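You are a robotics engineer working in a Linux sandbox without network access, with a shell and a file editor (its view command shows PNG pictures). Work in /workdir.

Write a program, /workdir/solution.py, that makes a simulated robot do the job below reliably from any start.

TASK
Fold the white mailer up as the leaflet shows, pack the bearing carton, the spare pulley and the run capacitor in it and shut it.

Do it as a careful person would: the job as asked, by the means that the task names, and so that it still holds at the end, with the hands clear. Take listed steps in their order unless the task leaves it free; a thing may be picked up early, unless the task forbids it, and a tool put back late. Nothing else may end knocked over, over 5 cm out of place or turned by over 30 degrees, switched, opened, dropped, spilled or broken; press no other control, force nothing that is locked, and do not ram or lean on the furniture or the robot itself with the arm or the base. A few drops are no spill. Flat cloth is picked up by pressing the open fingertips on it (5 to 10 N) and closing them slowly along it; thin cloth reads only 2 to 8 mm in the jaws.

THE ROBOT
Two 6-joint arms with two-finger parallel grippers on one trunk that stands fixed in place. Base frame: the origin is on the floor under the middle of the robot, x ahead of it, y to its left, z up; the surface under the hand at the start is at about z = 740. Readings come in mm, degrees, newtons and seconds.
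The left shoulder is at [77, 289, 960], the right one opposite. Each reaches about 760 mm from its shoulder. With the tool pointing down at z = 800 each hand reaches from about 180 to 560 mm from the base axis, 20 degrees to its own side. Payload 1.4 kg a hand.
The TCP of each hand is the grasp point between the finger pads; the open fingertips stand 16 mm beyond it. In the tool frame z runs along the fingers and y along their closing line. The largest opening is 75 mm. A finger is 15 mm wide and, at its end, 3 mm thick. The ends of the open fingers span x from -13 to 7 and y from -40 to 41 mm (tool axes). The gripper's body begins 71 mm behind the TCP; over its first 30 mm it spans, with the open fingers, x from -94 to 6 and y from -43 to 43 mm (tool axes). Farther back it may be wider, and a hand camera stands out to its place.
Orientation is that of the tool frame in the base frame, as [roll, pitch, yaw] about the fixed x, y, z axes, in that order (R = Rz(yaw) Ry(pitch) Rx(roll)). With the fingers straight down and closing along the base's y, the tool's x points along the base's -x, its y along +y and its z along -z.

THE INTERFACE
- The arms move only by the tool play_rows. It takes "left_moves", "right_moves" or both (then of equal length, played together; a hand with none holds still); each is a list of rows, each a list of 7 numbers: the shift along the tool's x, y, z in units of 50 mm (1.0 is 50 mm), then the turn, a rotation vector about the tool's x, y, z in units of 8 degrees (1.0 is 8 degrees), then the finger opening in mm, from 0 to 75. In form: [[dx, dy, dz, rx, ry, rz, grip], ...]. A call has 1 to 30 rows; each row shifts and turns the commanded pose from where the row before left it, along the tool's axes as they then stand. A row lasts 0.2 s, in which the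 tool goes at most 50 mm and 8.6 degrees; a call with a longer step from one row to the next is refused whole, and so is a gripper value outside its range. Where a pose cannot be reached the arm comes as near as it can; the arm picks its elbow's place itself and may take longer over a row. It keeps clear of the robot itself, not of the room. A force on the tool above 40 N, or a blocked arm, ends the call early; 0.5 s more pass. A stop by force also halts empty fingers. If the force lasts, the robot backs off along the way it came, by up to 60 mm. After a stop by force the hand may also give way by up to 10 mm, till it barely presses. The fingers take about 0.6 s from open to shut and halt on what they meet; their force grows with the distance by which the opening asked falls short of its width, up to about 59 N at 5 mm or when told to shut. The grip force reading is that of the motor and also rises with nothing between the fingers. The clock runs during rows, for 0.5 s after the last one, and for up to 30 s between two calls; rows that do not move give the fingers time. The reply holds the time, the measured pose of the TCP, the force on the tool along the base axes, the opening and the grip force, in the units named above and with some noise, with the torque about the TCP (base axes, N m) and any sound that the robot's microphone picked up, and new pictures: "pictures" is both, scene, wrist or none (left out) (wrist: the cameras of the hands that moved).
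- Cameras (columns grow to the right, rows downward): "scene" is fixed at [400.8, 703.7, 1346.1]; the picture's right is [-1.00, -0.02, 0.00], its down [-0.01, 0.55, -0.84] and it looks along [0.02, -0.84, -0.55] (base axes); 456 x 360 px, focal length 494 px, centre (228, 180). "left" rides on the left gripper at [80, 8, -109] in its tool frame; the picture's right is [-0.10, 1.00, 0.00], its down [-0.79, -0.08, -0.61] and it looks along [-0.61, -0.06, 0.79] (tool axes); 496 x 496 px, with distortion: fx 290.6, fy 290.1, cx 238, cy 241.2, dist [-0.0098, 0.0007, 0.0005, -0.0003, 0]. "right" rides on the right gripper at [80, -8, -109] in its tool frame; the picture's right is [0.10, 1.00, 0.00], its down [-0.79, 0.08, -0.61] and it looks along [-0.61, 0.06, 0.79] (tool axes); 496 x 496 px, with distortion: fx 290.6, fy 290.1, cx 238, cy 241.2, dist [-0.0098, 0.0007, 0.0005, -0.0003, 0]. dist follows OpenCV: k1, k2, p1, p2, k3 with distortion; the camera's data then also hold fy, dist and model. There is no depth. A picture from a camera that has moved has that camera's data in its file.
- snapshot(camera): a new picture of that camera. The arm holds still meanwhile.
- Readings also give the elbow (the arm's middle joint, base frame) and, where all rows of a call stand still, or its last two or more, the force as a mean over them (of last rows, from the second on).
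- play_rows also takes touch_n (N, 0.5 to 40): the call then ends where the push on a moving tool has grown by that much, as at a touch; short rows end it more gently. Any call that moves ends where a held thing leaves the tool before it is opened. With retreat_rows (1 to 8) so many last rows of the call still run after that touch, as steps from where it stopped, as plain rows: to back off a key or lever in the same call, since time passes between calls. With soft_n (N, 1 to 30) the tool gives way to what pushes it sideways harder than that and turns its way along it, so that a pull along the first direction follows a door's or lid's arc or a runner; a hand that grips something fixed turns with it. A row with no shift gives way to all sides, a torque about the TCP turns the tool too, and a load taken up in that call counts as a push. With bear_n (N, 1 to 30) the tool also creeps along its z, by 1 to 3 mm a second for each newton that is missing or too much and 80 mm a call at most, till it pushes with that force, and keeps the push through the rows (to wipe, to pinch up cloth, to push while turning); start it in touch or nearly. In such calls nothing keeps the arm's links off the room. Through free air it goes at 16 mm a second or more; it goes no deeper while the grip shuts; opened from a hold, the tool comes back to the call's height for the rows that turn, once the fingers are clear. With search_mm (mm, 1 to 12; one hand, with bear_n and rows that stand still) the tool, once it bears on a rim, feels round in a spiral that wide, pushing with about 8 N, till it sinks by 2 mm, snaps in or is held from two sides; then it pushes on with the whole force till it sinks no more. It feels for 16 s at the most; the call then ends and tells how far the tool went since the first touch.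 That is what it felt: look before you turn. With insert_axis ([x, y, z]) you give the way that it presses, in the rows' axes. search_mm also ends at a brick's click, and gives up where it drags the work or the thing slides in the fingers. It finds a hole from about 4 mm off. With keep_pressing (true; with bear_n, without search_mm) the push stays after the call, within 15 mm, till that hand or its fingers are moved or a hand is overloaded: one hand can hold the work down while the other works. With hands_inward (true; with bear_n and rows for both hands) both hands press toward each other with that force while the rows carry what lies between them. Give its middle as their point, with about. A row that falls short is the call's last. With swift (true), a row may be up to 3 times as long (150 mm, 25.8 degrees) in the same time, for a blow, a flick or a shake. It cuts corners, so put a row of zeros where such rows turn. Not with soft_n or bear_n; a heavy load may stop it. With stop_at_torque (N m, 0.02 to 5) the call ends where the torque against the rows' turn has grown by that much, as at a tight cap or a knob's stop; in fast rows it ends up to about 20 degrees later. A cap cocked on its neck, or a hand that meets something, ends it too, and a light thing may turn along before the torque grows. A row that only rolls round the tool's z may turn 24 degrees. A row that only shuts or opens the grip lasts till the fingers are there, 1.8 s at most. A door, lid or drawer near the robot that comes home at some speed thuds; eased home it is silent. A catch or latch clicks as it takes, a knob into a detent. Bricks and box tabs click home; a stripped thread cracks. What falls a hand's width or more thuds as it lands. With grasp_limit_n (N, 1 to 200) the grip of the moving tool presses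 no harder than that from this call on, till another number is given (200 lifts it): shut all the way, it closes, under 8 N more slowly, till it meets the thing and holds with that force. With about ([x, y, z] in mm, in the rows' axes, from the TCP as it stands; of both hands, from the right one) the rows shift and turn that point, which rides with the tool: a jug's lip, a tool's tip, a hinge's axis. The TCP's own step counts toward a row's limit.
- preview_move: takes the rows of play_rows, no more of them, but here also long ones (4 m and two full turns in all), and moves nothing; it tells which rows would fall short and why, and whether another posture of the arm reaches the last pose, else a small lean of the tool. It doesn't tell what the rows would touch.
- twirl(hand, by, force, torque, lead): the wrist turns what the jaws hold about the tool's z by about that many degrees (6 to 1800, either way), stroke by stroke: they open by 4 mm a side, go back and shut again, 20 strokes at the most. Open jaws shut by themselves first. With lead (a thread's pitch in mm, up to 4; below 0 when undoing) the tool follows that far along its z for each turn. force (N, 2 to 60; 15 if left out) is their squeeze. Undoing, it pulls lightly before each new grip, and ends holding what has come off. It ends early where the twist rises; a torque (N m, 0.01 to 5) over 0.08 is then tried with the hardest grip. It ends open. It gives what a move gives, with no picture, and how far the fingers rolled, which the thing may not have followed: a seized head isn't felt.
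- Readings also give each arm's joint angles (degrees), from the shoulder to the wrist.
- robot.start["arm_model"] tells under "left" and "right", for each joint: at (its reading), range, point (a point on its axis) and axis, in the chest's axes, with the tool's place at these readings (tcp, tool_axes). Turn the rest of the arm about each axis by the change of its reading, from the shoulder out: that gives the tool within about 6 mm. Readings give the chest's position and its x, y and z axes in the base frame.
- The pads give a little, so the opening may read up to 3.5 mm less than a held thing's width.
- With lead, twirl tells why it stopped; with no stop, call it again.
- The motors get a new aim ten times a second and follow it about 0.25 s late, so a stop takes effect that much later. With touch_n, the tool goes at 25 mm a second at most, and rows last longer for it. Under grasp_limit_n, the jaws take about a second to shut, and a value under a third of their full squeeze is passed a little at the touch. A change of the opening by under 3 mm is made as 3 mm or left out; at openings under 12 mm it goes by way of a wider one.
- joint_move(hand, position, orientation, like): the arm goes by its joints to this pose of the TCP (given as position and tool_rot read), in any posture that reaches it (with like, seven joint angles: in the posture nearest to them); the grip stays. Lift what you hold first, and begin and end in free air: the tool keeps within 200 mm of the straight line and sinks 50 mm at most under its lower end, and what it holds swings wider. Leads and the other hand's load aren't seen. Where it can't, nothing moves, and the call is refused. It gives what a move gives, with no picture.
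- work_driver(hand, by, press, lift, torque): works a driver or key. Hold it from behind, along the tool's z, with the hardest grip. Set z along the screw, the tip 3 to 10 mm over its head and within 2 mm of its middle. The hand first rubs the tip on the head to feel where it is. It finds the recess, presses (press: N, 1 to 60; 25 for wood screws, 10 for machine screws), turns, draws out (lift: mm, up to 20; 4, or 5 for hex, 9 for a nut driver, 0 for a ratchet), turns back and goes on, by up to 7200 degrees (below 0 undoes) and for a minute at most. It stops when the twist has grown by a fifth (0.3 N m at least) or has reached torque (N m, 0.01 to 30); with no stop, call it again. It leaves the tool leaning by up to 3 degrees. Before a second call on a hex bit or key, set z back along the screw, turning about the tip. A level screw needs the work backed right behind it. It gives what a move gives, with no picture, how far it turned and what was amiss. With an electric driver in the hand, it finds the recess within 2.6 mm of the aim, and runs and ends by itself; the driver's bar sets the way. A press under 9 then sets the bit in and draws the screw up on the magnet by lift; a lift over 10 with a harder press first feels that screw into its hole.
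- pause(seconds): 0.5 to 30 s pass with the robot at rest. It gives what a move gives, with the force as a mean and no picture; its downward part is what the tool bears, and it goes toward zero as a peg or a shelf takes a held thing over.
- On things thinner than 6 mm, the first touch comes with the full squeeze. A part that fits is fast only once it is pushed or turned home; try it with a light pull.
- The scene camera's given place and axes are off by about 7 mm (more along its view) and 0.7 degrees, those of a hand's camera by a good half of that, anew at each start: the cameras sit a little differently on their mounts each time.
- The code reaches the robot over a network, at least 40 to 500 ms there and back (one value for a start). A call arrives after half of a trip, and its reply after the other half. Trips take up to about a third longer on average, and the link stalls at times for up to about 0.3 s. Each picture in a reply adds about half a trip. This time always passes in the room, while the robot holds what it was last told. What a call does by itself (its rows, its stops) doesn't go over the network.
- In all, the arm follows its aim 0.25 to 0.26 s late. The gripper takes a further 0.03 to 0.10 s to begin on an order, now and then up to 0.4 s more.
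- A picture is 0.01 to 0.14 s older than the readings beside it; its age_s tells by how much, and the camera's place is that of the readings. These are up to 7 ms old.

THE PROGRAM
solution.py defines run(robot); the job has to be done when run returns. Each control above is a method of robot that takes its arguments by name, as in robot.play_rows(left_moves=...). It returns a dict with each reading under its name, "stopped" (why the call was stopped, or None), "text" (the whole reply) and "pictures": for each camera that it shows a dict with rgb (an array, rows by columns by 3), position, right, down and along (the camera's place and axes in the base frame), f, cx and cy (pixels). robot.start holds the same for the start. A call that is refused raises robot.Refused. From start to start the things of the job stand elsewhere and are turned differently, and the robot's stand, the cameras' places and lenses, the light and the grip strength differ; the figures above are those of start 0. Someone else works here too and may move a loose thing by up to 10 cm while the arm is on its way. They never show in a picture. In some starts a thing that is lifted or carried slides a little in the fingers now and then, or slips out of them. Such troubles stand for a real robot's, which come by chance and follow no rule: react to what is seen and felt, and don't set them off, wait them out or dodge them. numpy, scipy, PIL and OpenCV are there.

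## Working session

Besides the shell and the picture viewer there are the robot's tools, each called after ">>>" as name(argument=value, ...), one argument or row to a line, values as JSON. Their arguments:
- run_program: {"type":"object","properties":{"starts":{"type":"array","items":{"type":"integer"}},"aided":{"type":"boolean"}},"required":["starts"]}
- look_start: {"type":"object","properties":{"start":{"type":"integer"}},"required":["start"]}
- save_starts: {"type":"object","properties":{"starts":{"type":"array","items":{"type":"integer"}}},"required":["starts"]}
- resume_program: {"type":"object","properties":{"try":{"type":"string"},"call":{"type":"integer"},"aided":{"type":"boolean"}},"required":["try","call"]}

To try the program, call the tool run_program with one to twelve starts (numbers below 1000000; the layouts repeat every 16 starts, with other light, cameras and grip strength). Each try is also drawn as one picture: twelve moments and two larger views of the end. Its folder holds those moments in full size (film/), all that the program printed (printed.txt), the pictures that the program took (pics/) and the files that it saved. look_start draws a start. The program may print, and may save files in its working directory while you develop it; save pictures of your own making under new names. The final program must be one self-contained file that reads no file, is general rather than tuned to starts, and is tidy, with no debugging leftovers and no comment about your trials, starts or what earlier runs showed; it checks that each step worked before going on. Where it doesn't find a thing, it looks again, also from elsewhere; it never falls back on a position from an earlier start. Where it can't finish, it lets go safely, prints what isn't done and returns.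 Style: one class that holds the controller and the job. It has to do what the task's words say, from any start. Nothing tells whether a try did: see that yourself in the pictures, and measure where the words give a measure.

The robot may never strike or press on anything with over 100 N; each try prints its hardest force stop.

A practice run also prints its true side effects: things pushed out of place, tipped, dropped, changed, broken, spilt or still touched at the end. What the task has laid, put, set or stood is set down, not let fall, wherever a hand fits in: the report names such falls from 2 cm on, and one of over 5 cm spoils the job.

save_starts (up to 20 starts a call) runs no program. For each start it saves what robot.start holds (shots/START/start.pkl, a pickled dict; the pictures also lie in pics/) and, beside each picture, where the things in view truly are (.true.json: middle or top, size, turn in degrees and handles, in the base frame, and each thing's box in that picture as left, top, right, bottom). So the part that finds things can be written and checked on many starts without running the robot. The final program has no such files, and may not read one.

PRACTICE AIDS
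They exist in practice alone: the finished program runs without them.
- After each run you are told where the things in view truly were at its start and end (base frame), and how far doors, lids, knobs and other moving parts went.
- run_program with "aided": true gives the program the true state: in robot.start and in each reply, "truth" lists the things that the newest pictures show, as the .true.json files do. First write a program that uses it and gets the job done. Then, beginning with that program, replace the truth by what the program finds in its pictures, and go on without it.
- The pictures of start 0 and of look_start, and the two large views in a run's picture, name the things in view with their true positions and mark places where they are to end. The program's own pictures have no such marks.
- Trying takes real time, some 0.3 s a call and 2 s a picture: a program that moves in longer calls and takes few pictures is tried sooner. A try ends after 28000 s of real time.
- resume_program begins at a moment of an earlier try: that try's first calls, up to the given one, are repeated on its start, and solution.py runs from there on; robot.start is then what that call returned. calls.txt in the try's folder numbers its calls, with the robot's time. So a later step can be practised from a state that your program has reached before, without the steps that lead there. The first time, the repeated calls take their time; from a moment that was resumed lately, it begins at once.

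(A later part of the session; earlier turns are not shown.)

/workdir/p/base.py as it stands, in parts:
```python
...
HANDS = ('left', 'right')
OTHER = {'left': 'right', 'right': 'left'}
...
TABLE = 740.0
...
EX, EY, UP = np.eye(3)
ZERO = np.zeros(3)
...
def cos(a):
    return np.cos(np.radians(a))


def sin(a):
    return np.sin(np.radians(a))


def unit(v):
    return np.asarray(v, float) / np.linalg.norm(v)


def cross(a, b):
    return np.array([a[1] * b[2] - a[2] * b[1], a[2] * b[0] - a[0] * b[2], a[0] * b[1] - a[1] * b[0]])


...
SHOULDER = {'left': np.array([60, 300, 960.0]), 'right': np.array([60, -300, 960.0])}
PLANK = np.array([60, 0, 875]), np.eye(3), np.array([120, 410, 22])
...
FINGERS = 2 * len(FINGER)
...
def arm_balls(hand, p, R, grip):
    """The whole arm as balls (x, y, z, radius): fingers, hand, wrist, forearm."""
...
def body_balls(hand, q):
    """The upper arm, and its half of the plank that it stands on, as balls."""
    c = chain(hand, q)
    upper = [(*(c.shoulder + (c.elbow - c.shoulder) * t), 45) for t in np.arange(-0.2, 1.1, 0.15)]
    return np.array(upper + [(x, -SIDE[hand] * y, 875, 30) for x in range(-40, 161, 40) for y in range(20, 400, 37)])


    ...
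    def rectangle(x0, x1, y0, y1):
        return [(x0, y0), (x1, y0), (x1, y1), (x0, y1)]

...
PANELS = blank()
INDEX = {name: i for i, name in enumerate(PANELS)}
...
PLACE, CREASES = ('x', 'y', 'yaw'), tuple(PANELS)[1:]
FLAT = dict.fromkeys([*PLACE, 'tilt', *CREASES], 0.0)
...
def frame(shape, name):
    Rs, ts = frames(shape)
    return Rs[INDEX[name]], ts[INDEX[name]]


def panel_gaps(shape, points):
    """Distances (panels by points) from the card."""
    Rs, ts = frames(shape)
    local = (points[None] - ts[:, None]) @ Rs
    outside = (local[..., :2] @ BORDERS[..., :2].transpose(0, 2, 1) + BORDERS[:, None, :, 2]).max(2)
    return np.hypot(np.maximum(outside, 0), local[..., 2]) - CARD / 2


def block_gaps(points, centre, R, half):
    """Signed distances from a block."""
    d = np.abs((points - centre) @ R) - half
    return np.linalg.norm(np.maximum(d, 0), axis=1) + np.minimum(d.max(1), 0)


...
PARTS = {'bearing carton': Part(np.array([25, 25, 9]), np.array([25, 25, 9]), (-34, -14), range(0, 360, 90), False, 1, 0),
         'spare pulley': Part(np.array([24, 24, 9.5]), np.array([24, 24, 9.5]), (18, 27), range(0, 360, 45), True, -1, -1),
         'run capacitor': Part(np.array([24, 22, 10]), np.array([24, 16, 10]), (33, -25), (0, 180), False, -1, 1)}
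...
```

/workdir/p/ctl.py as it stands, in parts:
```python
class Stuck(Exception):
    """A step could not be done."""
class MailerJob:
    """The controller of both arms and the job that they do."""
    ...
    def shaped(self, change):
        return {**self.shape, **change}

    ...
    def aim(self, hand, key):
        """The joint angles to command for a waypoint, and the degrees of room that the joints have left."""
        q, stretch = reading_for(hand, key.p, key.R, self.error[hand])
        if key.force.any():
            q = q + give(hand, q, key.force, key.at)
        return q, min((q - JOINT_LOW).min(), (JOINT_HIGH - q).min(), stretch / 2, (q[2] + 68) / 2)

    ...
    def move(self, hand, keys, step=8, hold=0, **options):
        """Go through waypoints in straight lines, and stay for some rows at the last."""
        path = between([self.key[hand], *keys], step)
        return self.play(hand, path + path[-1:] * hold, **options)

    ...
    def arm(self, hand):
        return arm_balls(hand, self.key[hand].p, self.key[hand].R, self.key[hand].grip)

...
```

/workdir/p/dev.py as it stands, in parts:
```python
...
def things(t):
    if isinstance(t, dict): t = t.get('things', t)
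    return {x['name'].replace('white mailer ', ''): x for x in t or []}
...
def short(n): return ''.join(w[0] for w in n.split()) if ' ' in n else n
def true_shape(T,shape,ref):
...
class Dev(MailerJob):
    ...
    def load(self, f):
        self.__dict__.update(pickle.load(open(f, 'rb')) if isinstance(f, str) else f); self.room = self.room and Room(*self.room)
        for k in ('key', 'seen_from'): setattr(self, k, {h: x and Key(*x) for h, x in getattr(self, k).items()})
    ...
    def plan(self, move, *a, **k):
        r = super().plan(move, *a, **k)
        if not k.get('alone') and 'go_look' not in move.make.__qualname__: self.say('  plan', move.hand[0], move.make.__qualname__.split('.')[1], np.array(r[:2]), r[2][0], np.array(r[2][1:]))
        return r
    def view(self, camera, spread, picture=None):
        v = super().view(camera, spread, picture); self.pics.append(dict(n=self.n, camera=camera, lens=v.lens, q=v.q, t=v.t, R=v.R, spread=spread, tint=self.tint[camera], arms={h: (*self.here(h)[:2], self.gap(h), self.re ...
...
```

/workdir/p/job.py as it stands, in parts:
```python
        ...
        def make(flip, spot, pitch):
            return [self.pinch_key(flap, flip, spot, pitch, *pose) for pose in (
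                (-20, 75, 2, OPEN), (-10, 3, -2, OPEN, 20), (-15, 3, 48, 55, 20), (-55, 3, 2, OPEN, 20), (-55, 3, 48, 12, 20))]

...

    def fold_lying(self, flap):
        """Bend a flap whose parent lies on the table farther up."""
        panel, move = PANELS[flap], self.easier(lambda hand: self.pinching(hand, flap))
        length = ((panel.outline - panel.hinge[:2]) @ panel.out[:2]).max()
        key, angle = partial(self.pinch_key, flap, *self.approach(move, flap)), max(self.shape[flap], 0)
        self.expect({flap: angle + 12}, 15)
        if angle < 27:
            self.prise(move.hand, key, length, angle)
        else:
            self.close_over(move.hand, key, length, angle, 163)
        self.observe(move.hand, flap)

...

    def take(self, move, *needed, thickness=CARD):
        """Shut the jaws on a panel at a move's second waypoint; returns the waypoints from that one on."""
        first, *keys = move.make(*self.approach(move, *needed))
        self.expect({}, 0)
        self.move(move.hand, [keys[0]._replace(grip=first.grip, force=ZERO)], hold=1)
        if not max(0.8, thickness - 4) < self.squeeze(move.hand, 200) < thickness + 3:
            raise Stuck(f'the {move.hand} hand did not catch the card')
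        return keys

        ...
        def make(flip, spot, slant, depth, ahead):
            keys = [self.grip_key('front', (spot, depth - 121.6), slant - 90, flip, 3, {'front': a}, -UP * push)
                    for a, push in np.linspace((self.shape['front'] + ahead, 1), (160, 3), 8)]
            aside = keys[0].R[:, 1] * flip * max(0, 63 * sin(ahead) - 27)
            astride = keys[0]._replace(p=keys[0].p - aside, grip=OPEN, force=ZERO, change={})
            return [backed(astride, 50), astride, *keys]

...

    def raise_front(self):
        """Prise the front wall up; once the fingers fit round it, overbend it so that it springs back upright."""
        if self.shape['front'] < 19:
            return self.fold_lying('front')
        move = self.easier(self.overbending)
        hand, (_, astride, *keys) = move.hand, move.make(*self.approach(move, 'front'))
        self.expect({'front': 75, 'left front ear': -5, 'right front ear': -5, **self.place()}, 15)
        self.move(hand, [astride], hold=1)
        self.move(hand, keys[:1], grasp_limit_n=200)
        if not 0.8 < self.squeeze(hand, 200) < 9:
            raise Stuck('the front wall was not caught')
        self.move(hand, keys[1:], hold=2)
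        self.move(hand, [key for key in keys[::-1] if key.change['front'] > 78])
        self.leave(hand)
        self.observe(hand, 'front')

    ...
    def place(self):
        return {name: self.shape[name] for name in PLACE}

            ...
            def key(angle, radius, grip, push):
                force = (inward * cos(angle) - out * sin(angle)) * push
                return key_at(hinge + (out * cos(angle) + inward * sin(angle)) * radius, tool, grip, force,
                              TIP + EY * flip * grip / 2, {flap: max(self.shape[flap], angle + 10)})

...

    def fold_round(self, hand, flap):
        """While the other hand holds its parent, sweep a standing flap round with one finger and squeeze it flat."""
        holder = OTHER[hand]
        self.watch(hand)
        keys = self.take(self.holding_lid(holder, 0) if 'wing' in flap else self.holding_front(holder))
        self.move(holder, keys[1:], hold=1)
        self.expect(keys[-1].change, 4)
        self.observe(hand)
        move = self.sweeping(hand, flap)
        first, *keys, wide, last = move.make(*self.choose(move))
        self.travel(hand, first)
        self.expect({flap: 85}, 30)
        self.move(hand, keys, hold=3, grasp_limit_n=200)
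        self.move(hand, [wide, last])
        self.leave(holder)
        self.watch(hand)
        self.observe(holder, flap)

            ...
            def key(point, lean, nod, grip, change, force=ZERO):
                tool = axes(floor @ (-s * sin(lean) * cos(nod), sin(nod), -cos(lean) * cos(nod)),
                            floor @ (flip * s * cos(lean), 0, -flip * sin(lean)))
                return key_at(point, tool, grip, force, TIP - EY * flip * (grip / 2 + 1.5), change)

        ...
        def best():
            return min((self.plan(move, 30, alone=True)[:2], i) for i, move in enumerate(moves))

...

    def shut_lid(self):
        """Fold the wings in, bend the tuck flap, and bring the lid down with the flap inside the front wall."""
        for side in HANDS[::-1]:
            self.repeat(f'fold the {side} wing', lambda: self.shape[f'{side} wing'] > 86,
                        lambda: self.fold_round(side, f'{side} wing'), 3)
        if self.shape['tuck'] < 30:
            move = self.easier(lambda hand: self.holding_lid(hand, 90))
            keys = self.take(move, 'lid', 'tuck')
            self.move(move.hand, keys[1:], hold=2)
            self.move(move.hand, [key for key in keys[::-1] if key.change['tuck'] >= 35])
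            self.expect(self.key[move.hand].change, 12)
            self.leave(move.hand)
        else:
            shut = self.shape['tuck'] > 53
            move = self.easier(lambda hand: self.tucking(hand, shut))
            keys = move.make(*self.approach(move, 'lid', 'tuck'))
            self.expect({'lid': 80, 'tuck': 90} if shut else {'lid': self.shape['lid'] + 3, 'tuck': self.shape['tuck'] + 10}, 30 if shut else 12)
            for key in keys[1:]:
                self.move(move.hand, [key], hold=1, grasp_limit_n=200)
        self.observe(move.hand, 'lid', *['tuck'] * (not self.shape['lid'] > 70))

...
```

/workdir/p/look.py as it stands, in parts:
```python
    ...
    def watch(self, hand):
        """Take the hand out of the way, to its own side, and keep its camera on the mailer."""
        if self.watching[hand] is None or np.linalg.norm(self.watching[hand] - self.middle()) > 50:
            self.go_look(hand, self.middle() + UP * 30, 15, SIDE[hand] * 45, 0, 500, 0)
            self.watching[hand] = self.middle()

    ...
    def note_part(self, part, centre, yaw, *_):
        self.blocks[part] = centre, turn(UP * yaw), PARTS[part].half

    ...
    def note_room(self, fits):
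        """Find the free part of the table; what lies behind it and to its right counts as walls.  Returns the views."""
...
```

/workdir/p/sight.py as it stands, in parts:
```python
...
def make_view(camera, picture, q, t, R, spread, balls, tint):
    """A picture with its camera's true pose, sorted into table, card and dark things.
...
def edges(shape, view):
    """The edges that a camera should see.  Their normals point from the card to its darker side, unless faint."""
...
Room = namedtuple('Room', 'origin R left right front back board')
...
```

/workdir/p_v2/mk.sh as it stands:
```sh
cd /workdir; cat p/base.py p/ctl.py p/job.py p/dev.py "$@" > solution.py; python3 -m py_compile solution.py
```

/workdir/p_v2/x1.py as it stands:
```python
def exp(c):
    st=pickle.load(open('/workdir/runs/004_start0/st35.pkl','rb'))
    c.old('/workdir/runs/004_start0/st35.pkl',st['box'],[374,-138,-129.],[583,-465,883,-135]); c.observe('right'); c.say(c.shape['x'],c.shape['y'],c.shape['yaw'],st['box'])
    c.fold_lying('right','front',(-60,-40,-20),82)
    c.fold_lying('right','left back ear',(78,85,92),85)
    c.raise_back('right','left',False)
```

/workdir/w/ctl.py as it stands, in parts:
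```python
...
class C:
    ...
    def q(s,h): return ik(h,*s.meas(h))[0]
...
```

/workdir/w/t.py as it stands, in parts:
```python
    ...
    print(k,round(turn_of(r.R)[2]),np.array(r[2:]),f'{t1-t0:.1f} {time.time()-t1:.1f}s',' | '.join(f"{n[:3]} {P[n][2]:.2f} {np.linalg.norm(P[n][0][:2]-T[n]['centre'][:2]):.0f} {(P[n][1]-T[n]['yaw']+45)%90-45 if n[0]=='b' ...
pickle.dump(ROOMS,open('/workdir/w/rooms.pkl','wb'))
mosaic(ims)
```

```bash
cd /workdir; cat p/sight.py
```

```text
# ---------------------------------------------------------------- pictures

def ramp(value, low, high):
    return np.clip((value - low) / (high - low), 0, 1)


def project(view, points):
    """Pixels and depths of points."""
    local = (points - view.t) @ view.R
    depth = np.maximum(local[..., 2], 1)
    x, y = local[..., 0] / depth, local[..., 1] / depth
    k1, k2, p1, p2 = view.lens.get('dist', np.zeros(4))[:4]
    r2 = np.minimum(x * x + y * y, 4)
    radial = 1 + r2 * (k1 + k2 * r2)
    u = x * radial + 2 * p1 * x * y + p2 * (r2 + 2 * x * x)
    v = y * radial + 2 * p2 * x * y + p1 * (r2 + 2 * y * y)
    f = view.lens['f']
    return np.stack([f * u + view.lens['cx'], view.lens.get('fy', f) * v + view.lens['cy']], -1), depth


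def look_up(image, pixels, outside=0):
    """The values of an image (or a stack of images in its last axis) at pixels."""
    u, v = np.rint(pixels[..., 0]).astype(int), np.rint(pixels[..., 1]).astype(int)
    rows, columns = image.shape[:2]
    return np.where((u >= 0) & (u < columns) & (v >= 0) & (v < rows), image[v % rows, u % columns], outside)


def camera_axes(picture):
    U, _, V = np.linalg.svd(np.c_[picture['right'], picture['down'], picture['along']])
    return U @ V


def make_view(camera, picture, q, t, R, spread, balls, tint):
    """A picture with its camera's true pose, sorted into table, card and dark things.

    `spread` is the doubt about that pose (mm, degrees), `balls` the robot, `tint` the colour of the card.
    """
    view = SimpleNamespace(camera=camera, lens=picture, q=q, t=t, R=R, spread=np.repeat(spread, 3), strengths={})
    log = np.log(cv2.GaussianBlur(picture['rgb'].astype('f4'), (0, 0), 0.7) + 8)
    view.red, view.blue = log[..., 0], log[..., 2]
    view.warmth = cv2.GaussianBlur(view.red - view.blue, (0, 0), 1) - tint
    view.wood = ramp(view.warmth, 0.22, 0.4)
    view.light = ramp(log[..., 1], np.log(58), np.log(80))
    view.card = (1 - view.wood) * view.light * ramp(view.warmth, -0.5, -0.3)
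    view.robot = np.full(view.red.shape, 1e4, 'f4')
    local = (balls[:, :3] - t) @ R
    ring = np.c_[cos(np.arange(0, 360, 30)), sin(np.arange(0, 360, 30))]
    for i in np.argsort(-local[:, 2]):
        centre, radius = balls[i, :3], balls[i, 3] + 2 + local[i, 2] / 150
        if local[i, 2] > radius + 10:
            outline = project(view, centre + radius * ring @ axes(centre - t, R[:, 0])[:, :2].T)[0]
            cv2.fillConvexPoly(view.robot, np.clip(outline, -3000, 3000).astype('i4'), float(local[i, 2]))
    if camera in HANDS:
        view.robot[round(picture['cy'] + 0.3 * picture['f']):] = 0
    return view


# ---------------------------------------------------------------- seeing the mailer

def rim():
    """Points along the panels' borders: panel, place, the way out, and the crease there (0 at a cut edge)."""
    found = []
    for name, panel in PANELS.items():
        for a, b in zip(panel.outline, np.roll(panel.outline, -1, 0)):
            length = np.linalg.norm(b - a)
            out, count = np.r_[(b - a)[::-1] * (1, -1) / length, 0], round(length / 6)
            for t in (np.arange(count) + 0.5) / max(count, 1):
                point = np.r_[a + (b - a) * t, 0]
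                beside = list(PANELS)[(BORDERS @ (*(point + out * 0.5)[:2], 1)).max(1).argmin()]
                crease = INDEX[name] if beside == panel.parent else INDEX[beside] * (PANELS[beside].parent == name)
                notch = name == 'front' and abs(point[0]) < 14 and not crease
                tab = 'inner' in name and abs(point[0]) > 223 and 17 < abs(point[1]) < 45
                if not notch and not tab:
                    found.append((INDEX[name], point, out, crease))
    return [np.array(column) for column in zip(*found)]


def carries(name, other):
    """Whether a crease moves the other panel."""
    return other is not None and (other == name or carries(name, PANELS[other].parent))


RIM_PANEL, RIM_POINT, RIM_OUT, RIM_CREASE = rim()
CARRIES = np.array([[carries(name, other) for name in PANELS] for other in PANELS])
Edges = namedtuple('Edges', 'panel point pixel normal faint weight')
Fit = namedtuple('Fit', 'score shape doubt views found lost')
DIRECTIONS = 16


def hits(shape, eye, points):
    """Where the rays from an eye through points meet each panel, in mm beyond the point (nan for a miss)."""
    Rs, ts = frames(shape)
    origin, rays = (eye - ts[:, None]) @ Rs, (points - eye) @ Rs
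    share = -origin[..., 2] / np.where(rays[..., 2] == 0, 1e-9, rays[..., 2])
    met = origin[..., :2] + rays[..., :2] * share[..., None]
    inside = (BORDERS[..., :2] @ met.transpose(0, 2, 1) + BORDERS[..., 2:]).max(1) < 0
    return np.where(inside & (share > 0), (share - 1) * np.linalg.norm(points - eye, axis=1), np.nan)


def edges(shape, view):
    """The edges that a camera should see.  Their normals point from the card to its darker side, unless faint."""
    Rs, ts = frames(shape)
    R = Rs[RIM_PANEL]
    point, out = np.einsum('nij,nj->ni', R, RIM_POINT) + ts[RIM_PANEL], np.einsum('nij,nj->ni', R, RIM_OUT)
    ray = (view.t - point) / np.linalg.norm(view.t - point, axis=1)[:, None]
    facing = np.sum(ray * R[..., 2], 1)
    face = R[..., 2] * np.sign(facing)[:, None] * CARD / 2
    cut = RIM_CREASE == 0
    fold = np.array([0, *(shape[name] for name in CREASES)])[RIM_CREASE] * np.sign(facing)
    point = point - out * np.clip(fold / 60, -1.1, 1.5)[:, None]
    band = cut & (np.sum(ray * out, 1) * CARD * view.lens['f'] > 1.2 * np.linalg.norm(view.t - point, axis=1))
    beyond = hits(shape, view.t, point + np.where(band[:, None], -face, face) + out)
    beyond[RIM_PANEL, np.arange(len(point))] = np.nan
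    seen = ~(beyond < np.where(RIM_CREASE == np.arange(len(Rs))[:, None], -5, -1)).any(0) & (cut | (np.abs(fold) > 25))
    backed_by_card = ~np.isnan(beyond).all(0)
    near, far = np.flatnonzero(seen), np.flatnonzero(seen & band & backed_by_card)
    i, side = np.r_[near, far], np.r_[np.ones(len(near)), -np.ones(len(far))][:, None]
    point, along = point[i] + face[i] * side, np.cross(out[i], face[i]) * 2 / CARD
    pixel, depth = project(view, point)
    tangent = project(view, point + along)[0] - pixel
    size = np.linalg.norm(tangent, axis=1) + 1e-9
    normal = tangent[:, ::-1] * (1, -1) / size[:, None]
    width = np.sum(normal * (project(view, point + np.where(side > 0, out[i], face[i]))[0] - pixel), 1)
    normal *= np.where(width < 0, -1, 1)[:, None]
    weight = np.minimum(size, 1.3) * np.where(side[:, 0] > 0, ramp(np.abs(width), 0.05, 0.25), 0.6)
    keep = (look_up(view.robot, pixel) > depth) & (depth > 40) & (weight > 0.05) & (point[:, 2] > TABLE - 2)
    return Edges(*(a[keep] for a in (RIM_PANEL[i], point, pixel, normal, (backed_by_card & ~band)[i], weight)))


def strength(step, card, wood, faint):
    """How well a fall in brightness suits an edge of the card, given what lies on its inner side."""
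    return card * np.where(faint, 0.5 * ramp(np.abs(step), 0.02, 0.09) - 0.1, ramp(step, 0.03, 0.17) - 0.3) - 0.7 * wood


def strength_maps(view, slack):
    """For each direction and kind of edge, the best strength within some pixels, at half the picture's size."""
    if slack not in view.strengths:
        if slack > 1:
            kernel = cv2.getStructuringElement(cv2.MORPH_ELLIPSE, (slack + 1, slack + 1))
            maps = [cv2.GaussianBlur(cv2.dilate(m, kernel), (0, 0), slack / 4) for m in strength_maps(view, 1)]
        else:
            gx, gy = (cv2.Sobel(view.blue, -1, *order, scale=-1 / 8) for order in ((1, 0), (0, 1)))
            maps = []
            for faint in (False, True):
                for a in np.arange(DIRECTIONS) * 360 / DIRECTIONS:
                    c, s = float(cos(a)), float(sin(a))
                    step = gx * c + gy * s
                    step = np.sign(step) * np.maximum(np.abs(step) - 0.7 * np.abs(gy * c - gx * s), 0)
                    card, wood = (np.roll(m, (round(3 * s), round(3 * c)), (0, 1)) for m in (view.card, view.wood))
                    m = cv2.dilate(strength(step, card, wood, faint), np.ones((3, 3)))
                    maps.append(cv2.blur(m, (3, 3))[::2, ::2])
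        view.strengths[slack] = np.array(maps, 'f4')
    return view.strengths[slack]


def scores(view, e, pixels, slack):
    """How well the edges suit the picture where they fall on these pixels, give or take `slack` mm."""
    scale = view.lens['f'] / np.median(project(view, e.point)[1]) if len(e.point) else 1
    maps = strength_maps(view, int(2 ** np.clip(np.rint(np.log2(slack * scale)), 0, 4)))
    kind = np.rint(np.arctan2(*e.normal.T[::-1]) / (2 * np.pi) * DIRECTIONS).astype(int) % DIRECTIONS + DIRECTIONS * e.faint
    u, v = (np.clip(np.rint(pixels[..., k] / 2).astype(int), 0, maps.shape[2 - k] - 1) for k in (0, 1))
    return (maps[kind, v, u] * (look_up(view.robot, pixels) > 400)) @ e.weight


def score(views, shape, slack):
    return sum(scores(view, e, e.pixel, slack) for view in views for e in [edges(shape, view)])


def search_place(views, shape, reach, twist, step, count=1):
    """The best few places for the mailer within a reach and a twist of where it is thought to be."""
    line = np.arange(-(reach // step), reach // step + 1) * step
    shifts = np.array([(x, y, 0) for x in line for y in line if np.hypot(x, y) <= reach + step / 2], 'f4')
    yaws = np.arange(-(twist // (step * 0.45)), twist // (step * 0.45) + 1) * step * 0.45 + shape['yaw']
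    table = np.zeros((len(yaws), len(shifts)))
    for row, yaw in zip(table, yaws):
        for view in views:
            e = edges({**shape, 'yaw': yaw}, view)
            e = Edges(*(a[::1 + (len(shifts) > 150) * len(e.point) // 120] for a in e))
            row += scores(view, e, project(view, e.point + shifts[:, None])[0], step * 0.7)
    found = []
    for _ in range(count):
        i, j = np.unravel_index(table.argmax(), table.shape)
        found.append({**shape, 'x': shape['x'] + shifts[j, 0], 'y': shape['y'] + shifts[j, 1], 'yaw': yaws[i]})
        table[np.ix_(np.abs(wrap(yaws - yaws[i])) < step, np.linalg.norm(shifts - shifts[j], axis=1) < 2.5 * step)] = -1e9
    return found


def search_crease(views, shape, name, expected, spread):
    """The shape with one crease at the angle that suits the pictures best."""
    angles = [a for a in expected + np.arange(-(spread * 2.5 // 4), spread * 2.5 // 4 + 1) * 4 if -25 < a < 140]
    best = max(angles or [expected], key=lambda a: score(views, {**shape, name: a}, 2.5) - ((a - expected) / spread) ** 2 / 2)
    return {**shape, name: best}


def match(view, e, reach):
    """For each edge, the way along its normal to the best edge in the picture, and that one's strength."""
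    offsets = np.arange(-reach - 4, reach + 4.01, 0.5)
    pixels = (e.pixel[:, None, None] + e.normal[:, None, None] * offsets[:, None, None]
              + (e.normal[:, ::-1] * (1, -1))[:, None, None] * np.array([-1.5, 0, 1.5])[:, None])
    blue = map_coordinates(view.blue, [pixels[..., 1], pixels[..., 0]], order=1, mode='nearest').mean(2)
    inner, middle = pixels[:, 2:-14, 1], pixels[:, 8:-8, 1]
    bright = np.exp(blue)
    slope = bright[:, 7:-9] - bright[:, 9:-7]
    slope = np.where(e.faint[:, None], np.abs(slope), slope)
    fit = strength((blue[:, 6:-10] - blue[:, 10:-6]) / 2, look_up(view.card, inner), look_up(view.wood, inner), e.faint[:, None])
    peak = (slope >= np.roll(slope, 1, 1)) & (slope >= np.roll(slope, -1, 1)) & (look_up(view.robot, middle) > 400)
    peak[:, [0, -1]] = False
    fit = fit * peak
    k, n = np.clip((fit * (1 - 0.3 * np.abs(offsets[8:-8]) / reach)).argmax(1), 1, fit.shape[1] - 2), np.arange(len(fit))
    a, b, c = (slope[n, k + j] for j in (-1, 0, 1))
    return offsets[8:-8][k] + 0.5 * np.clip((a - c) / (2 * (a - 2 * b + c) - 1e-6), -1, 1), np.maximum(fit[n, k], 0)


def levers(shape, view, e):
    """Pixels that the edges move per mm or degree of the shape's values and of the camera's pose."""
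    pull = np.array([np.sum((project(view, e.point + d * 0.1)[0] - e.pixel) * e.normal, 1) * 10 for d in np.eye(3)]).T

    def about(point):
        return np.radians(np.cross(e.point - point, pull))

    Rs, ts = frames(shape)
    columns = [pull[:, 0], pull[:, 1], about(ts[0])[:, 2], np.zeros(len(pull))]
    for i, panel in list(enumerate(PANELS.values()))[1:]:
        columns.append(about(Rs[i] @ panel.hinge + ts[i]) @ Rs[i] @ cross(panel.out, UP) * CARRIES[e.panel, i])
    return np.array(columns).T, -np.c_[pull, about(view.t)]


def refine(views, shape, expected, spread, reaches=(8, 5, 3, 3)):
    """Fit the shape and the cameras' poses to the edges.

    The fit holds the doubt left in the shape's values, the views with their poses corrected,
    the share of the sharp edges that were found, and the panels whose edges were not.
    """
    views, n = [copy(view) for view in views], len(FLAT)
    prior = 1 / np.r_[[spread[name] for name in FLAT], np.ravel([view.spread for view in views])] ** 2
    origin = np.array([expected[name] for name in FLAT])
    x = np.r_[np.array([shape[name] for name in FLAT]) - origin, np.zeros(6 * len(views))]
    for reach in reaches:
        parts = []
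        for i, view in enumerate(views):
            e = edges(shape, view)
            miss, fit = match(view, e, reach)
            J = np.zeros((len(miss), len(x)))
            J[:, :n], J[:, n + 6 * i:n + 6 * i + 6] = levers(shape, view, e)
            lit = look_up(np.maximum(view.light, view.wood), e.pixel - 3 * e.normal)
            parts.append((J, miss, fit * e.weight, e.weight * ~e.faint * lit, e.panel))
        J, miss, weight, sharp, panel = (np.concatenate(a) for a in zip(*parts))
        step = np.zeros(len(x))
        for width in (reach, reach / 2, reach / 3):
            w = weight / (1 + ((miss - J @ step) / width) ** 2) ** 2 / reach
            H = J.T @ (J * w[:, None]) + np.diag(prior)
            step = np.linalg.solve(H, J.T @ (w * miss) - prior * x)
        x += step
        shape = dict(zip(FLAT, origin + x[:n]))
        for i, view in enumerate(views):
            part = slice(n + 6 * i, n + 6 * i + 6)
            view.t, view.R = view.t + step[part][:3], turn(step[part][3:]) @ view.R
            view.information = J[:, part].T @ (J[:, part] * w[:, None])
    found = sharp * (weight > 0.1 * sharp) * (np.abs(miss - J @ step) < 2)
    lost = [name for name, i in INDEX.items() if i and found @ (panel == i) < 0.6 * (sharp @ (panel == i)) - 3]
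    return Fit(score(views, shape, 1) - np.sum(prior * x * x) / 2, shape, dict(zip(FLAT, np.sqrt(np.diag(np.linalg.inv(H))))),
               views, found.sum() / (sharp.sum() + 5), lost)


def locate(views, expected, spread):
    """The mailer's shape from pictures, given what is expected and by how much each value may be off."""
    reach, twist = 2.5 * spread['x'], min(2.5 * spread['yaw'], 180)
    step = np.clip(reach / 7, 3, 14)
    fits = []
    for shape in search_place(views, expected, reach, twist, step, 2 + int(step / 3)):
        shape = search_place(views, shape, step, step * 0.5, 2.5)[0]
        for name in CREASES:
            if spread[name] > 2.5:
                shape = search_crease(views, shape, name, expected[name], spread[name])
        fits.append(refine(views, shape, expected, spread))
    return max(fits, key=lambda fit: fit.score)


def recognise(views, expected, spread, fixed):
    """As `locate`, but ready for surprises: the mailer may have been moved, or a crease that is not fixed bent."""
    fit = locate(views, expected, spread)
    if fit.found < 0.6:
        wide = locate(views, expected, {**spread, 'x': 48, 'y': 48, 'yaw': 13})
        fit = wide if wide.score > fit.score + 5 else fit
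    lost = {name: 25 for name in fit.lost if name not in fixed}
    if lost:
        bent = locate(views, {**expected, **{name: fit.shape[name] for name in PLACE}}, {**spread, **lost})
        fit = bent if bent.score > fit.score + 3 else fit
    return fit


def sighting(fit):
    """From the fit to one picture: the camera's pose as seen from the mailer, and the weights for its errors."""
    view, (R, t) = fit.views[0], frame(fit.shape, 'floor')
    doubt = np.linalg.inv(3 * view.information + 1e-6 * np.eye(6)) + np.diag([.5, .5, .5, .1, .1, .1]) ** 2
    return view.camera, view.q, (view.t - t) @ R, R.T @ view.R, np.linalg.cholesky(np.linalg.inv(doubt)).T


def calibrate(sightings, mounts, scene, shape):
    """The errors of both arms, the scene camera's pose and the flat mailer's place that explain the sightings best.

    Also returns how badly each sighting is explained.
    """
    mean = np.r_[ERROR_MEAN, ERROR_MEAN, np.zeros(6), [shape[name] for name in PLACE]]
    spread = np.r_[ERROR_SPREAD, ERROR_SPREAD, 8, 8, 8, .7, .7, .7, 50, 50, 10]

    def unpack(x):
        left, right, shift, twist, place = np.split(mean + spread * x, [19, 38, 41, 44])
        return {'left': left, 'right': right}, (scene[0] + shift, turn(twist) @ scene[1]), {**shape, **dict(zip(PLACE, place))}

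    def misses(x):
        errors, fixed, flat = unpack(x)
        floor, centre = frame(flat, 'floor')
        found = [x]
        for camera, q, t, R, weights in sightings:
            true_t, true_R = fixed if camera == 'scene' else camera_pose(camera, q, errors[camera], mounts[camera])
            found.append(weights @ np.r_[true_t - centre - floor @ t, turn_of(true_R @ (floor @ R).T)])
        return np.concatenate(found)

    x = least_squares(misses, 0 * mean, max_nfev=3).x
    result = least_squares(misses, x, loss='soft_l1', f_scale=2, max_nfev=10)
    return *unpack(result.x), np.linalg.norm(result.fun[len(x):].reshape(-1, 6), axis=1)


# ---------------------------------------------------------------- seeing the table and the parts

def from_above(view, image, points):
    """An image's values at points, and how much they count: nothing where the camera does not see them."""
    pixels, depth = project(view, points)
    return look_up(image, pixels), (look_up(view.robot, pixels) > depth) * (depth > 60) * np.minimum(400 / depth, 1.5)


def grid(centre, R, half, step):
    """Points of a level square; rows run along R's second axis, columns along its first."""
    line = np.arange(-half, half + 1, step)
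    return centre + line[None, :, None] * R[:, 0] + line[:, None, None] * R[:, 1]


def card_mask(view, shape):
    mask = np.zeros(view.red.shape, 'u1')
    for R, t, panel in zip(*frames(shape), PANELS.values()):
        cv2.fillConvexPoly(mask, np.clip(project(view, panel.outline @ R[:, :2].T + t)[0], -3000, 3000).astype('i4'), 1)
    return cv2.dilate(mask, np.ones((7, 7)))


Room = namedtuple('Room', 'origin R left right front back board')


def find_room(views, shape):
    """The free rectangle of the table round the mailer, and where the leaflet behind it ends on the left."""
    origin, half, step = np.array([shape['x'], shape['y'], TABLE]), 150, 5
    points = grid(origin, np.eye(3), half * step, step)
    votes, weights = 0, 0.3
    for view in views:
        top, weight = from_above(view, np.maximum(view.wood, card_mask(view, shape) * view.card), points)
        weight = weight * np.where(top > 0.5, 1, 0.25 + 0.25 * from_above(view, view.light, points)[0])
        votes, weights = votes + (2 * top - 1) * weight, weights + weight
    votes = (votes / weights).astype('f4')

    def ends(profile):
        total = np.r_[0, np.cumsum(profile - 1e-3)]
        return total[:half].argmin(), half + total[half:].argmax()

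    def turned(angle):
        return cv2.warpAffine(votes, cv2.getRotationMatrix2D((half, half), float(angle), 1), votes.shape)

    def straightness(angle):
        sums = turned(angle).sum(0), turned(angle).sum(1)
        return sum(np.sum((line[2:] - line[:-2]) ** 2) for line in sums)

    votes *= ramp(np.linalg.norm(points - origin, axis=2), half * step, half * step - 150)
    square, rooms = max(np.arange(0, 90, 0.5), key=straightness), []
    for angle in (square - 180, square - 90):
        table = turned(angle)
        front, back = ends(table[:, half - 30:half + 20].sum(1))
        left, right = ends(table[front:back].sum(0))
        board = left + np.cumsum(table[back + 3:back + 25, left:half].sum(0)).argmax()
        rooms.append(Room(origin, turn(UP * angle), *((np.array([left, right, front, back, board]) - half - 0.5) * step)))
    return max(rooms, key=lambda room: room.front + origin @ room.R[:, 1])


def part_mask(view, shape):
    """How much each pixel looks like one of the parts."""
    dimmer = np.percentile(view.red[view.robot > 400], 70) - view.red
    plain = np.where(card_mask(view, shape), ramp(dimmer, 0.5, 0.75), 1) * (1 - view.wood)
    return np.maximum(plain, ramp(dimmer, 1.0, 1.3))


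def part_scores(view, mask, shape, part, centre, yaw, shifts):
    """How well a part's outline and colour suit a picture at each of some shifts, and how much of it is in view."""
    half, count = PARTS[part].body, 16 if PARTS[part].round else 4
    angles = 45 + np.arange(count) * 360 / count
    ring = np.c_[cos(angles), sin(angles), 0 * angles] * half * (1 if PARTS[part].round else 2 ** 0.5) @ turn(UP * yaw).T
    middle, depth = project(view, centre)
    hull = cv2.convexHull(project(view, centre + np.r_[ring + UP * half[2], ring - UP * half[2]])[0].astype('f4'))[:, 0]
    hull = np.r_[hull, hull[:1]]
    run = np.r_[0, np.cumsum(np.linalg.norm(np.diff(hull, axis=0), axis=1))]
    border = np.array([np.interp(np.linspace(0, run[-1], 48, endpoint=False), run, line) for line in hull.T]).T
    top = project(view, centre + UP * half[2] + (np.mgrid[-6:7:2, -6:7:2, :1].reshape(3, -1).T / 10 * half) @ turn(UP * yaw).T)[0]
    pixels = np.r_[np.concatenate([middle + (border - middle) * k for k in (0.86, 0.95, 1.05, 1.14, 1.25, 1.4)]), top]
    rays = np.c_[(pixels - (view.lens['cx'], view.lens['cy'])) / view.lens['f'], np.ones(len(pixels))] @ view.R.T
    ground = view.t + rays * ((centre[2] - view.t[2]) / np.minimum(rays[:, 2:], -1e-3))
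    pixels = pixels + (project(view, centre + shifts)[0] - middle)[:, None]
    seen = (look_up(view.robot, pixels) > max(depth, 400)) * ~(hits(shape, view.t, ground) < 0).any(0) * (depth > 60)
    like = (look_up(mask, pixels[:, :288]) - 0.5) * np.repeat((.7, .7, -.7, -.7, -.6, -.6), 48) / 96
    blue = ramp(-look_up(view.warmth, pixels[:, 288:]), 0.35, 0.7)
    printed = (1 - blue) * ramp(look_up(view.red, pixels[:, 288:]) - np.median(look_up(view.red, top)), 0.3, 0.6)
    colour = ((blue - 0.35) * PARTS[part].blue + (printed - 0.07) * PARTS[part].printed - look_up(view.wood, pixels[:, 288:])) / 49
    weight = min(1, 350 / depth)
    return np.sum(np.c_[like, np.minimum(colour, 0.015)] * seen, 1) * weight, seen.mean() * weight


def fit_part(views, masks, shape, part, centre):
    """The best pose of a part near a point: its score from 0 to about 1, how well it is in view, its centre and its turn."""
    centre = np.r_[centre[:2], TABLE + PARTS[part].half[2] + CARD * (panel_gaps(shape, centre[None] * (1, 1, 0) + UP * TABLE).min() < 2)]
    yaws = [0] if PARTS[part].round else range(0, 180, 15)
    for reach, step in ((18, 3), (4, 1)):
        shifts, found = grid(ZERO, np.eye(3), reach, step).reshape(-1, 3), []
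        for yaw in yaws:
            total, weight = (sum(a) for a in zip(*(part_scores(*pair, shape, part, centre, yaw, shifts) for pair in zip(views, masks))))
            found.append((total.max() / (weight + 0.05), yaw, total.argmax()))
        best, yaw, i = max(found)
        centre, yaws = centre + shifts[i], [0] if PARTS[part].round else yaw + np.arange(-9, 10, 3)
    return best, weight, centre, yaw


def find_parts(views, shape, room, parts):
    """The centres and turns of those of the parts that can be seen on the table."""
    masks, step = [part_mask(view, shape) for view in views], 4
    points = grid(room.origin + UP * 14, room.R, 720, step)
    x, y = np.moveaxis((points - room.origin) @ room.R, 2, 0)[:2]
    votes, weights = 0, 0.2
    for view, mask in zip(views, masks):
        like, weight = from_above(view, mask, points)
        like, inner, outer = like * weight, (9, 9), (21, 21)
        votes = votes + np.maximum(1.2 * cv2.blur(like, inner) - 1.2 * cv2.blur(like, outer), 0)
        weights = weights + cv2.blur(weight, inner)
    votes = votes / np.sqrt(weights) * (x > room.left) * (x < room.right) * (y > room.front) * (y < room.back + 150 * (x < room.board))
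    fits = []
    for _ in range(8):
        spot = points.reshape(-1, 3)[votes.argmax()]
        if votes.max() > 0.1:
            fits += [(*fit_part(views, masks, shape, part, spot), part) for part in PARTS]
        votes[np.linalg.norm(points - spot, axis=2) < 42] = 0
    found = {}
    for quality, weight, centre, yaw, part in sorted(fits, key=lambda fit: -fit[0]):
        if quality > 0.6 and weight > 0.2 and part not in found and all(np.linalg.norm(centre - other[0]) > 35 for other in found.values()):
            found[part] = centre, yaw, quality
    return {part: found[part] for part in parts if part in found}
```

```bash
cd /workdir; cat w/lay.py; cat p/mk.sh; cat w/o.sh; cat p/x1.py; ls runs | tail -3; ls runs/046*/ ; python3 -c "
import pickle,sys
sys.path.insert(0,'w')
r=pickle.load(open('w/rooms.pkl','rb')); print(type(r), r[0])"; cat w/ds.py | head -60
```

```text
exec(open('/workdir/p/off.py').read())
import glob
def truth(k):
    T={}
    for f in glob.glob(f'/workdir/shots/{k}/**/*.true.json',recursive=True): T.update(things(json.load(open(f))))
    return T
def start(k): return pickle.load(open(f'/workdir/shots/{k}/start.pkl','rb'))
cd /workdir; cat p/base.py p/sight.py p/ctl.py p/look.py p/job.py p/dev.py "$@" > solution.py; python3 -m py_compile solution.py
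cat $(ls -d /workdir/runs/* | tail -1)/out.txt | sed 's/  */ /g; s/\[ /[/g' | grep -v "^ plan" | sed "s,\.0,,g" | cut -c1-${1:-220}
def exp(c):
    global calibrate
    old=calibrate
    def cal(*a): r=old(*a); c.say('misses',' '.join(f'{s[0][0]}{m:.1f}' for s,m in zip(a[0],r[3]))); return r
    calibrate=cal
    c.survey()
045_start0
046_start1
046_start4
runs/046_start1/:
calls.txt
film
film.png
out.txt
pics
printed.txt
solution.py
st34.pkl
survey.pkl

runs/046_start4/:
calls.txt
film
film.png
out.txt
pics
printed.txt
solution.py
st35.pkl
survey.pkl
<class 'dict'> (array([ 374., -138.,  740.]), array([[-0.7313537 ,  0.68199836,  0.        ],
       [-0.68199836, -0.7313537 ,  0.        ],
       [ 0.        ,  0.        ,  1.        ]]), np.float64(-602.5), np.float64(392.5), np.float64(-187.5), np.float64(307.5), np.float64(-142.5))
exec(open('/workdir/p/off.py').read())
import glob
def camR(p):
    U,_,V=np.linalg.svd(np.c_[p['right'],p['down'],p['along']]); return U@V
def pose_of(r,h): return np.array(r[h+'_position']),Rotation.from_euler('xyz',r[h+'_tool_rot'],degrees=True).as_matrix()
def true_shape(T,shape,ref):
    shape={**FLAT,**shape}
    for n,t in TNAME.items():
        if t in T: shape[n]=T[t]['now']
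    R = turn(UP * ref[2]); cal = lambda p: R @ np.array(p, float) + (*ref[:2], 0); A, B = [], []
    for n, t in TNAME.items():
        if t in T:
            Rs, ts = frame({**shape, 'x': 0, 'y': 0, 'yaw': 0, 'tilt': 0}, n); P = PANELS[n]
            mid = np.r_[P.hinge[:2] + np.abs(cross(P.out, UP))[:2] * (P.outline.min(0) + P.outline.max(0)) / 2, 0]
            if 'wing' not in n and 'ear' not in n: A.append((Rs @ mid + ts)[:2]); B.append(cal(T[t]['pivot'])[:2])
    if len(A)>2:
        A, B = np.array(A) @ (1, 1j), np.array(B) @ (1, 1j); r = np.sum((B - B.mean()) * np.conj(A - A.mean())); r /= abs(r); c = B.mean() - r * A.mean()
        shape.update(x=c.real, y=c.imag, yaw=np.degrees(np.angle(r)))
    return shape
def groups(run):
    L=pickle.load(open(glob.glob(f'/workdir/runs/{run}*')[0]+'/log.pkl','rb')); G=[]
    for l in L:
        if G and l['n']==G[-1][-1]['n']+1: G[-1].append(l)
        else: G.append([l])
    return G
S0=pickle.load(open('/workdir/shots/0/start.pkl','rb')); MOUNT={}
for h in HANDS:
    p,R=pose_of(S0,h); pic=S0['pictures'][h]; MOUNT[h]=(R.T@(pic['position']-p),R.T@camR(pic))
def view_of(l):
    balls=[]; cam=l['cam']; pic=l['pic']
    for h in HANDS:
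        p,R=pose_of(l['read'],h)
        if h==cam: R=camR(pic)@MOUNT[h][1].T; p=pic['position']-R@MOUNT[h][0]
        e=l['error'][h]; p,R=true_pose(h,joints(h,p,R)[0],e); balls.append(arm_balls(h,p,R,l['read'][h+'_finger_gap']))
        if h==cam: t,Rc=p+R@(MOUNT[h][0]+e[:3]),R@MOUNT[h][1]@turn(e[3:6])
    if cam=='scene':
        Q=turn(UP*l['ref'][2]); t,Rc=Q@pic['position']+(*l['ref'][:2],0),Q@camR(pic)
    return make_view(cam,pic,t,Rc,(7,.7) if cam=='scene' else (1,.25),np.vstack(balls),0.03)
def overlay(view,shape,k=1.3):
    im=view.lens['rgb'].copy(); im[view.robot<400]=im[view.robot<400]//2+np.array([60,0,60],'u1'); im=cv2.resize(im,None,fx=k,fy=k); e=edges(shape,view)
    for p,f in zip(e.pixel,e.faint): cv2.circle(im,tuple(np.rint((p+.5)*k-.5).astype(int).tolist()),1,(0,90,255) if f else (255,0,0),-1)
    if view.camera!='scene': im=im[::-1,::-1][int(100*k):]
    return cv2.resize(np.ascontiguousarray(im),(int(496*k),int(396*k)))
def mosaic(ims,k=3,f='/workdir/w/v.png'):
    k=min(k,len(ims))
    while len(ims)%k: ims.append(ims[0]*0)
    cv2.imwrite(f,np.vstack([np.hstack(ims[i:i+k]) for i in range(0,len(ims),k)])[...,::-1])
def truth_of(g):
    T={}
    for l in g: T.update(things(l['truth']))
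    return true_shape(T,g[0]['shape'],g[0]['ref'])
```

```bash
cd /workdir; cat > p/off.py <<'EOF'
import sys,os,time,glob
exec(''.join(open('/workdir/p/'+f).read() for f in('base.py','sight.py','ctl.py','look.py','job.py','dev.py')))
def truth(k):
    T={}
    for f in glob.glob(f'/workdir/shots/{k}/**/*.true.json',recursive=True): T.update(things(json.load(open(f))))
    return T
def start(k): return pickle.load(open(f'/workdir/shots/{k}/start.pkl','rb'))
class Off(Dev):
    """runs the planners without a robot: moves are taken as done"""
    def __init__(s,k,quiet=False,routes=True):
        s.quiet=quiet; s.routes=routes; s.n=0; s.t0=time.time(); s.seen=[]; s.rooms=[]; s.notes=[]; s.T={}; s.pics=[]
        if isinstance(k,(str,dict)): s.load(k); s.reply={}; return
        MailerJob.__init__(s,SimpleNamespace(start=start(k))); T=truth(k); s.shape=true_shape(T,FLAT,(0,0,0)); s.shape.update(dict.fromkeys(CREASES,0.0))
        s.true_room(k,T)
        for n in PARTS: s.note_part(n,np.r_[T[n]['centre'][:2],TABLE+PARTS[n].half[2]],T[n]['yaw'])
        for h in HANDS: s.watch(h)
    def true_room(s,k,T):
        r=Room(*pickle.load(open('/workdir/w/rooms.pkl','rb'))[k]); r=r._replace(right=min(r.right,r.left+975))
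        global find_room
        old=find_room; find_room=lambda *a: r; s.note_room([]); find_room=old
    def say(s,*a):
        if not s.quiet: print(*a)
    def keep(s): pass
    def trouble(s,what,t): s.say('TROUBLE',what,t); s.notes.append(f'TROUBLE {what}: {t}'); raise Stuck(str(t))
    def here(s,hand,grip=None): return s.key[hand] if grip is None else MailerJob.here(s,hand,grip)
    def play(s,hand,path,**o):
        s.key[hand]=path[-1]; s.watching[hand]=None; s.n+=1+len(path)//31; return True
    def route(s,hand,goal): return super().route(hand,goal) if s.routes else [goal._replace(force=ZERO,change={},touch=())]
    def squeeze(s,hand,f):
        name=sys._getframe(1).f_code.co_name; s.n+=2
        g={'prise':63,'carry':sys._getframe(1).f_locals.get('width',0)-1.5,'take':sys._getframe(1).f_locals.get('thickness',3)}.get(name,3)
        s.key[hand]=s.key[hand]._replace(grip=g); s.squeezing[hand]=True; s.clicks+=2; return g
    def gap(s,hand): return s.key[hand].grip
    def expect(s,change,spread):
        name=sys._getframe(1).f_code.co_name; change=dict(change)
        if name=='fold_lying':
            (f,a),=change.items(); change[f]=25 if a<27 else 45 if a<45 else 81
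        if name=='raise_front': change['front']=86
        if name=='slide':
            for t in np.linspace(0,1,12):
                sh={**s.shape,**{k:s.shape[k]+(change[k]-s.shape[k])*t for k in PLACE}}
                for n in PARTS:
                    if n in s.blocks and panel_gaps(sh,s.blocks[n][0][None]).min()<28 and 'plough '+n not in s.notes: s.notes.append('plough '+n)
        if name=='fold_round': change={k:94 if 'wing' in k else 85 if 'ear' in k else v for k,v in change.items()}
        if name=='shut_lid': change={k:(91 if v==80 else v) if k=='lid' else v if v==90 else 56 if s.shape['tuck']>30 else 40 for k,v in change.items()}
        super().expect(change,spread)
    def observe(s,hand,*needed):
        s.doubt=dict.fromkeys(FLAT,1.0); s.seen_from[hand]=s.key[hand]; s.n+=2; s.seen.append((dict(s.key),dict(s.shape)))
    def search(s,part): pass
    def why(s,move,values):
        hand=move.hand
        for k in move.make(*values):
            b=arm_balls(hand,k.p,k.R,k.grip); P,r=b[:,:3],b[:,3]; card=panel_gaps(s.shaped(k.change),P)-r; t=P[:,2]-r-TABLE; touch=(*move.touch,*k.touch)
            for n in touch:
                if n=='table' or n in INDEX: (t if n=='table' else card[INDEX[n]])[:FINGERS]=99
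            i,j=np.unravel_index(card.argmin(),card.shape); q,room=s.aim(hand,k); o=s.arm(OTHER[hand])
            G={f'{short(list(PANELS)[i])}/b{j-FINGERS}':card.min(),'table':t.min(),'plank':(block_gaps(P,*PLANK)-r).min()-8,'arm':(cdist(P,o[:,:3])-r[:,None]-o[:,3]).min()-25,**{n[:4]:(block_gaps(P,*B)-r).min() for n,B in s.blocks.items() if n not in touch}}
            if room<3 or min(G.values())<3: print('    ',q.round(),f'room {room:.0f}',{n:round(g) for n,g in G.items() if g<6})
    def choose(s,move):
        name=move.make.__qualname__.split('.')[1]; best=MailerJob.plan(s,move)
        if best[1]<0: best=min(best,MailerJob.plan(s,move,300))
        if name!='go_look' or best[1]<0: s.rooms.append((move.hand[0]+':'+name,round(best[1])))
        if name!='go_look': s.say('  plan',move.hand[0],name,np.array(best[:2]),best[2][0],np.array(best[2][1:]))
        if best[1]<1 and not s.quiet: s.why(move,best[2])
        return best[2]
def draw(scenes,views=((-60,30),(30,25)),size=330,f='/workdir/w/v.png',scale=0.62):
    ims=[]
    for keys,shape in scenes:
      for az,el in views:
        im=np.full((size,size,3),235,'u1'); az=az+shape['yaw']; d=np.array([cos(el)*cos(az),cos(el)*sin(az),sin(el)]); r=unit(cross(UP,d)); u=cross(d,r); c=np.array([shape['x'],shape['y'],830])
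        pr=lambda P:np.c_[(P-c)@r*scale+size/2,-(P-c)@u*scale+size/2]; L=[]
        for n,P in PANELS.items():
            R,t=frame(shape,n); W=np.c_[P.outline,np.zeros(len(P.outline))]@R.T+t; L.append(((W.mean(0)-c)@d-(500 if W[:,2].max()<750 else 0),'p',W,int(170+70*abs(R[:,2]@unit([.3,.5,.8])))))
        for h,k in keys.items():
            for i,b in enumerate(arm_balls(h,k.p,k.R,k.grip)): L.append(((b[:3]-c)@d,'b',b,(200,60,60) if i==FINGERS+11 else (70,70,160) if h=='left' else (60,130,60)))
        for _,t,W,col in sorted(L,key=lambda x:x[0]):
            if t=='p': Q=pr(W).round().astype('i4'); cv2.fillPoly(im,[Q],(col,col,col-25)); cv2.polylines(im,[Q],True,(90,60,20),1)
            else: q=tuple(pr(W[None,:3])[0].round().astype(int).tolist()); cv2.circle(im,q,max(1,int(W[3]*scale)),col,-1); cv2.circle(im,q,max(1,int(W[3]*scale)),(20,20,20),1)
        ims.append(im)
    mosaic(ims,4,f)
def mosaic(ims,k=3,f='/workdir/w/v.png'):
    k=min(k,len(ims)); ims=list(ims)
    while len(ims)%k: ims.append(ims[0]*0)
    cv2.imwrite(f,np.vstack([np.hstack(ims[i:i+k]) for i in range(0,len(ims),k)])[...,::-1])
def plan_view(c,shapes=(),label='',sc=0.27,extra=()):
    im=np.full((int(1000*sc),int(1450*sc),3),255,'u1'); pr=lambda P:np.c_[(650-np.atleast_2d(P)[:,1])*sc,(900-np.atleast_2d(P)[:,0])*sc].round().astype('i4'); r=c.room
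    rect=lambda o,R,x0,x1,y0,y1:pr(o+np.array([(x0,y0,0),(x1,y0,0),(x1,y1,0),(x0,y1,0)])@R.T)
    cv2.fillPoly(im,[rect(r.origin,r.R,r.left,r.right,r.front,r.back)],(240,220,180))
    for n,(o,R,h) in c.blocks.items(): cv2.fillPoly(im,[rect(o,R,-h[0],h[0],-h[1],h[1])],{'l':(200,200,200),'s':(60,60,60),'r':(0,150,0)}.get(n[0],(0,0,255) if n in PARTS else (170,190,255)))
    for sh,col in zip([c.shape,*shapes],[(120,120,120),(255,0,0),(0,160,0)]):
        for n,P in PANELS.items(): R,t=frame(sh,n); cv2.polylines(im,[pr(P.outline@R[:,:2].T+t)],True,col,1)
    for h in HANDS: cv2.circle(im,tuple(pr(SHOULDER[h])[0].tolist()),4,(0,0,0),-1); cv2.circle(im,tuple(pr(SHOULDER[h])[0].tolist()),int(520*sc),(150,150,255),1)
    for a,b in extra: cv2.arrowedLine(im,tuple(pr(a)[0].tolist()),tuple(pr(b)[0].tolist()),(200,0,200),1)
    cv2.putText(im,label,(3,14),0,0.45,(0,0,0),1); cv2.rectangle(im,(0,0),(im.shape[1]-1,im.shape[0]-1),(0,0,0)); return im
def overlay(view,shape,k=1.3):
    im=view.lens['rgb'].copy(); im[view.robot<400]=im[view.robot<400]//2+np.array([60,0,60],'u1'); im=cv2.resize(im,None,fx=k,fy=k); e=edges(shape,view)
    for p,f in zip(e.pixel,e.faint): cv2.circle(im,tuple(np.rint((p+.5)*k-.5).astype(int).tolist()),1,(0,90,255) if f else (255,0,0),-1)
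    if view.camera!='scene': im=im[::-1,::-1][int(100*k):]
    return cv2.resize(np.ascontiguousarray(im),(int(496*k),int(396*k)))
def view_of(p):
    balls=[arm_balls(h,*p['arms'][h][:3]) for h in HANDS]+[body_balls(h,p['arms'][h][3]) for h in HANDS]
    return make_view(p['camera'],p['lens'],p['q'],p['t'],p['R'],p['spread'],np.vstack(balls),p['tint'])
EOF
cat > w/lay.py <<'EOF'
exec(open('/workdir/p/off.py').read())
ims=[]
for k in range(16):
    c=Off(k,True,False); p=(400,-140,-105) if c.shape['yaw']<-90 else (350,150,-85)
    ims.append(plan_view(c,[c.shaped(dict(zip(PLACE,p),front=86))],f'{k} '+' '.join(f'{v:.0f}' for v in c.place().values())))
mosaic(ims,4)
EOF
python3 w/lay.py
```

```text
(no output)
```

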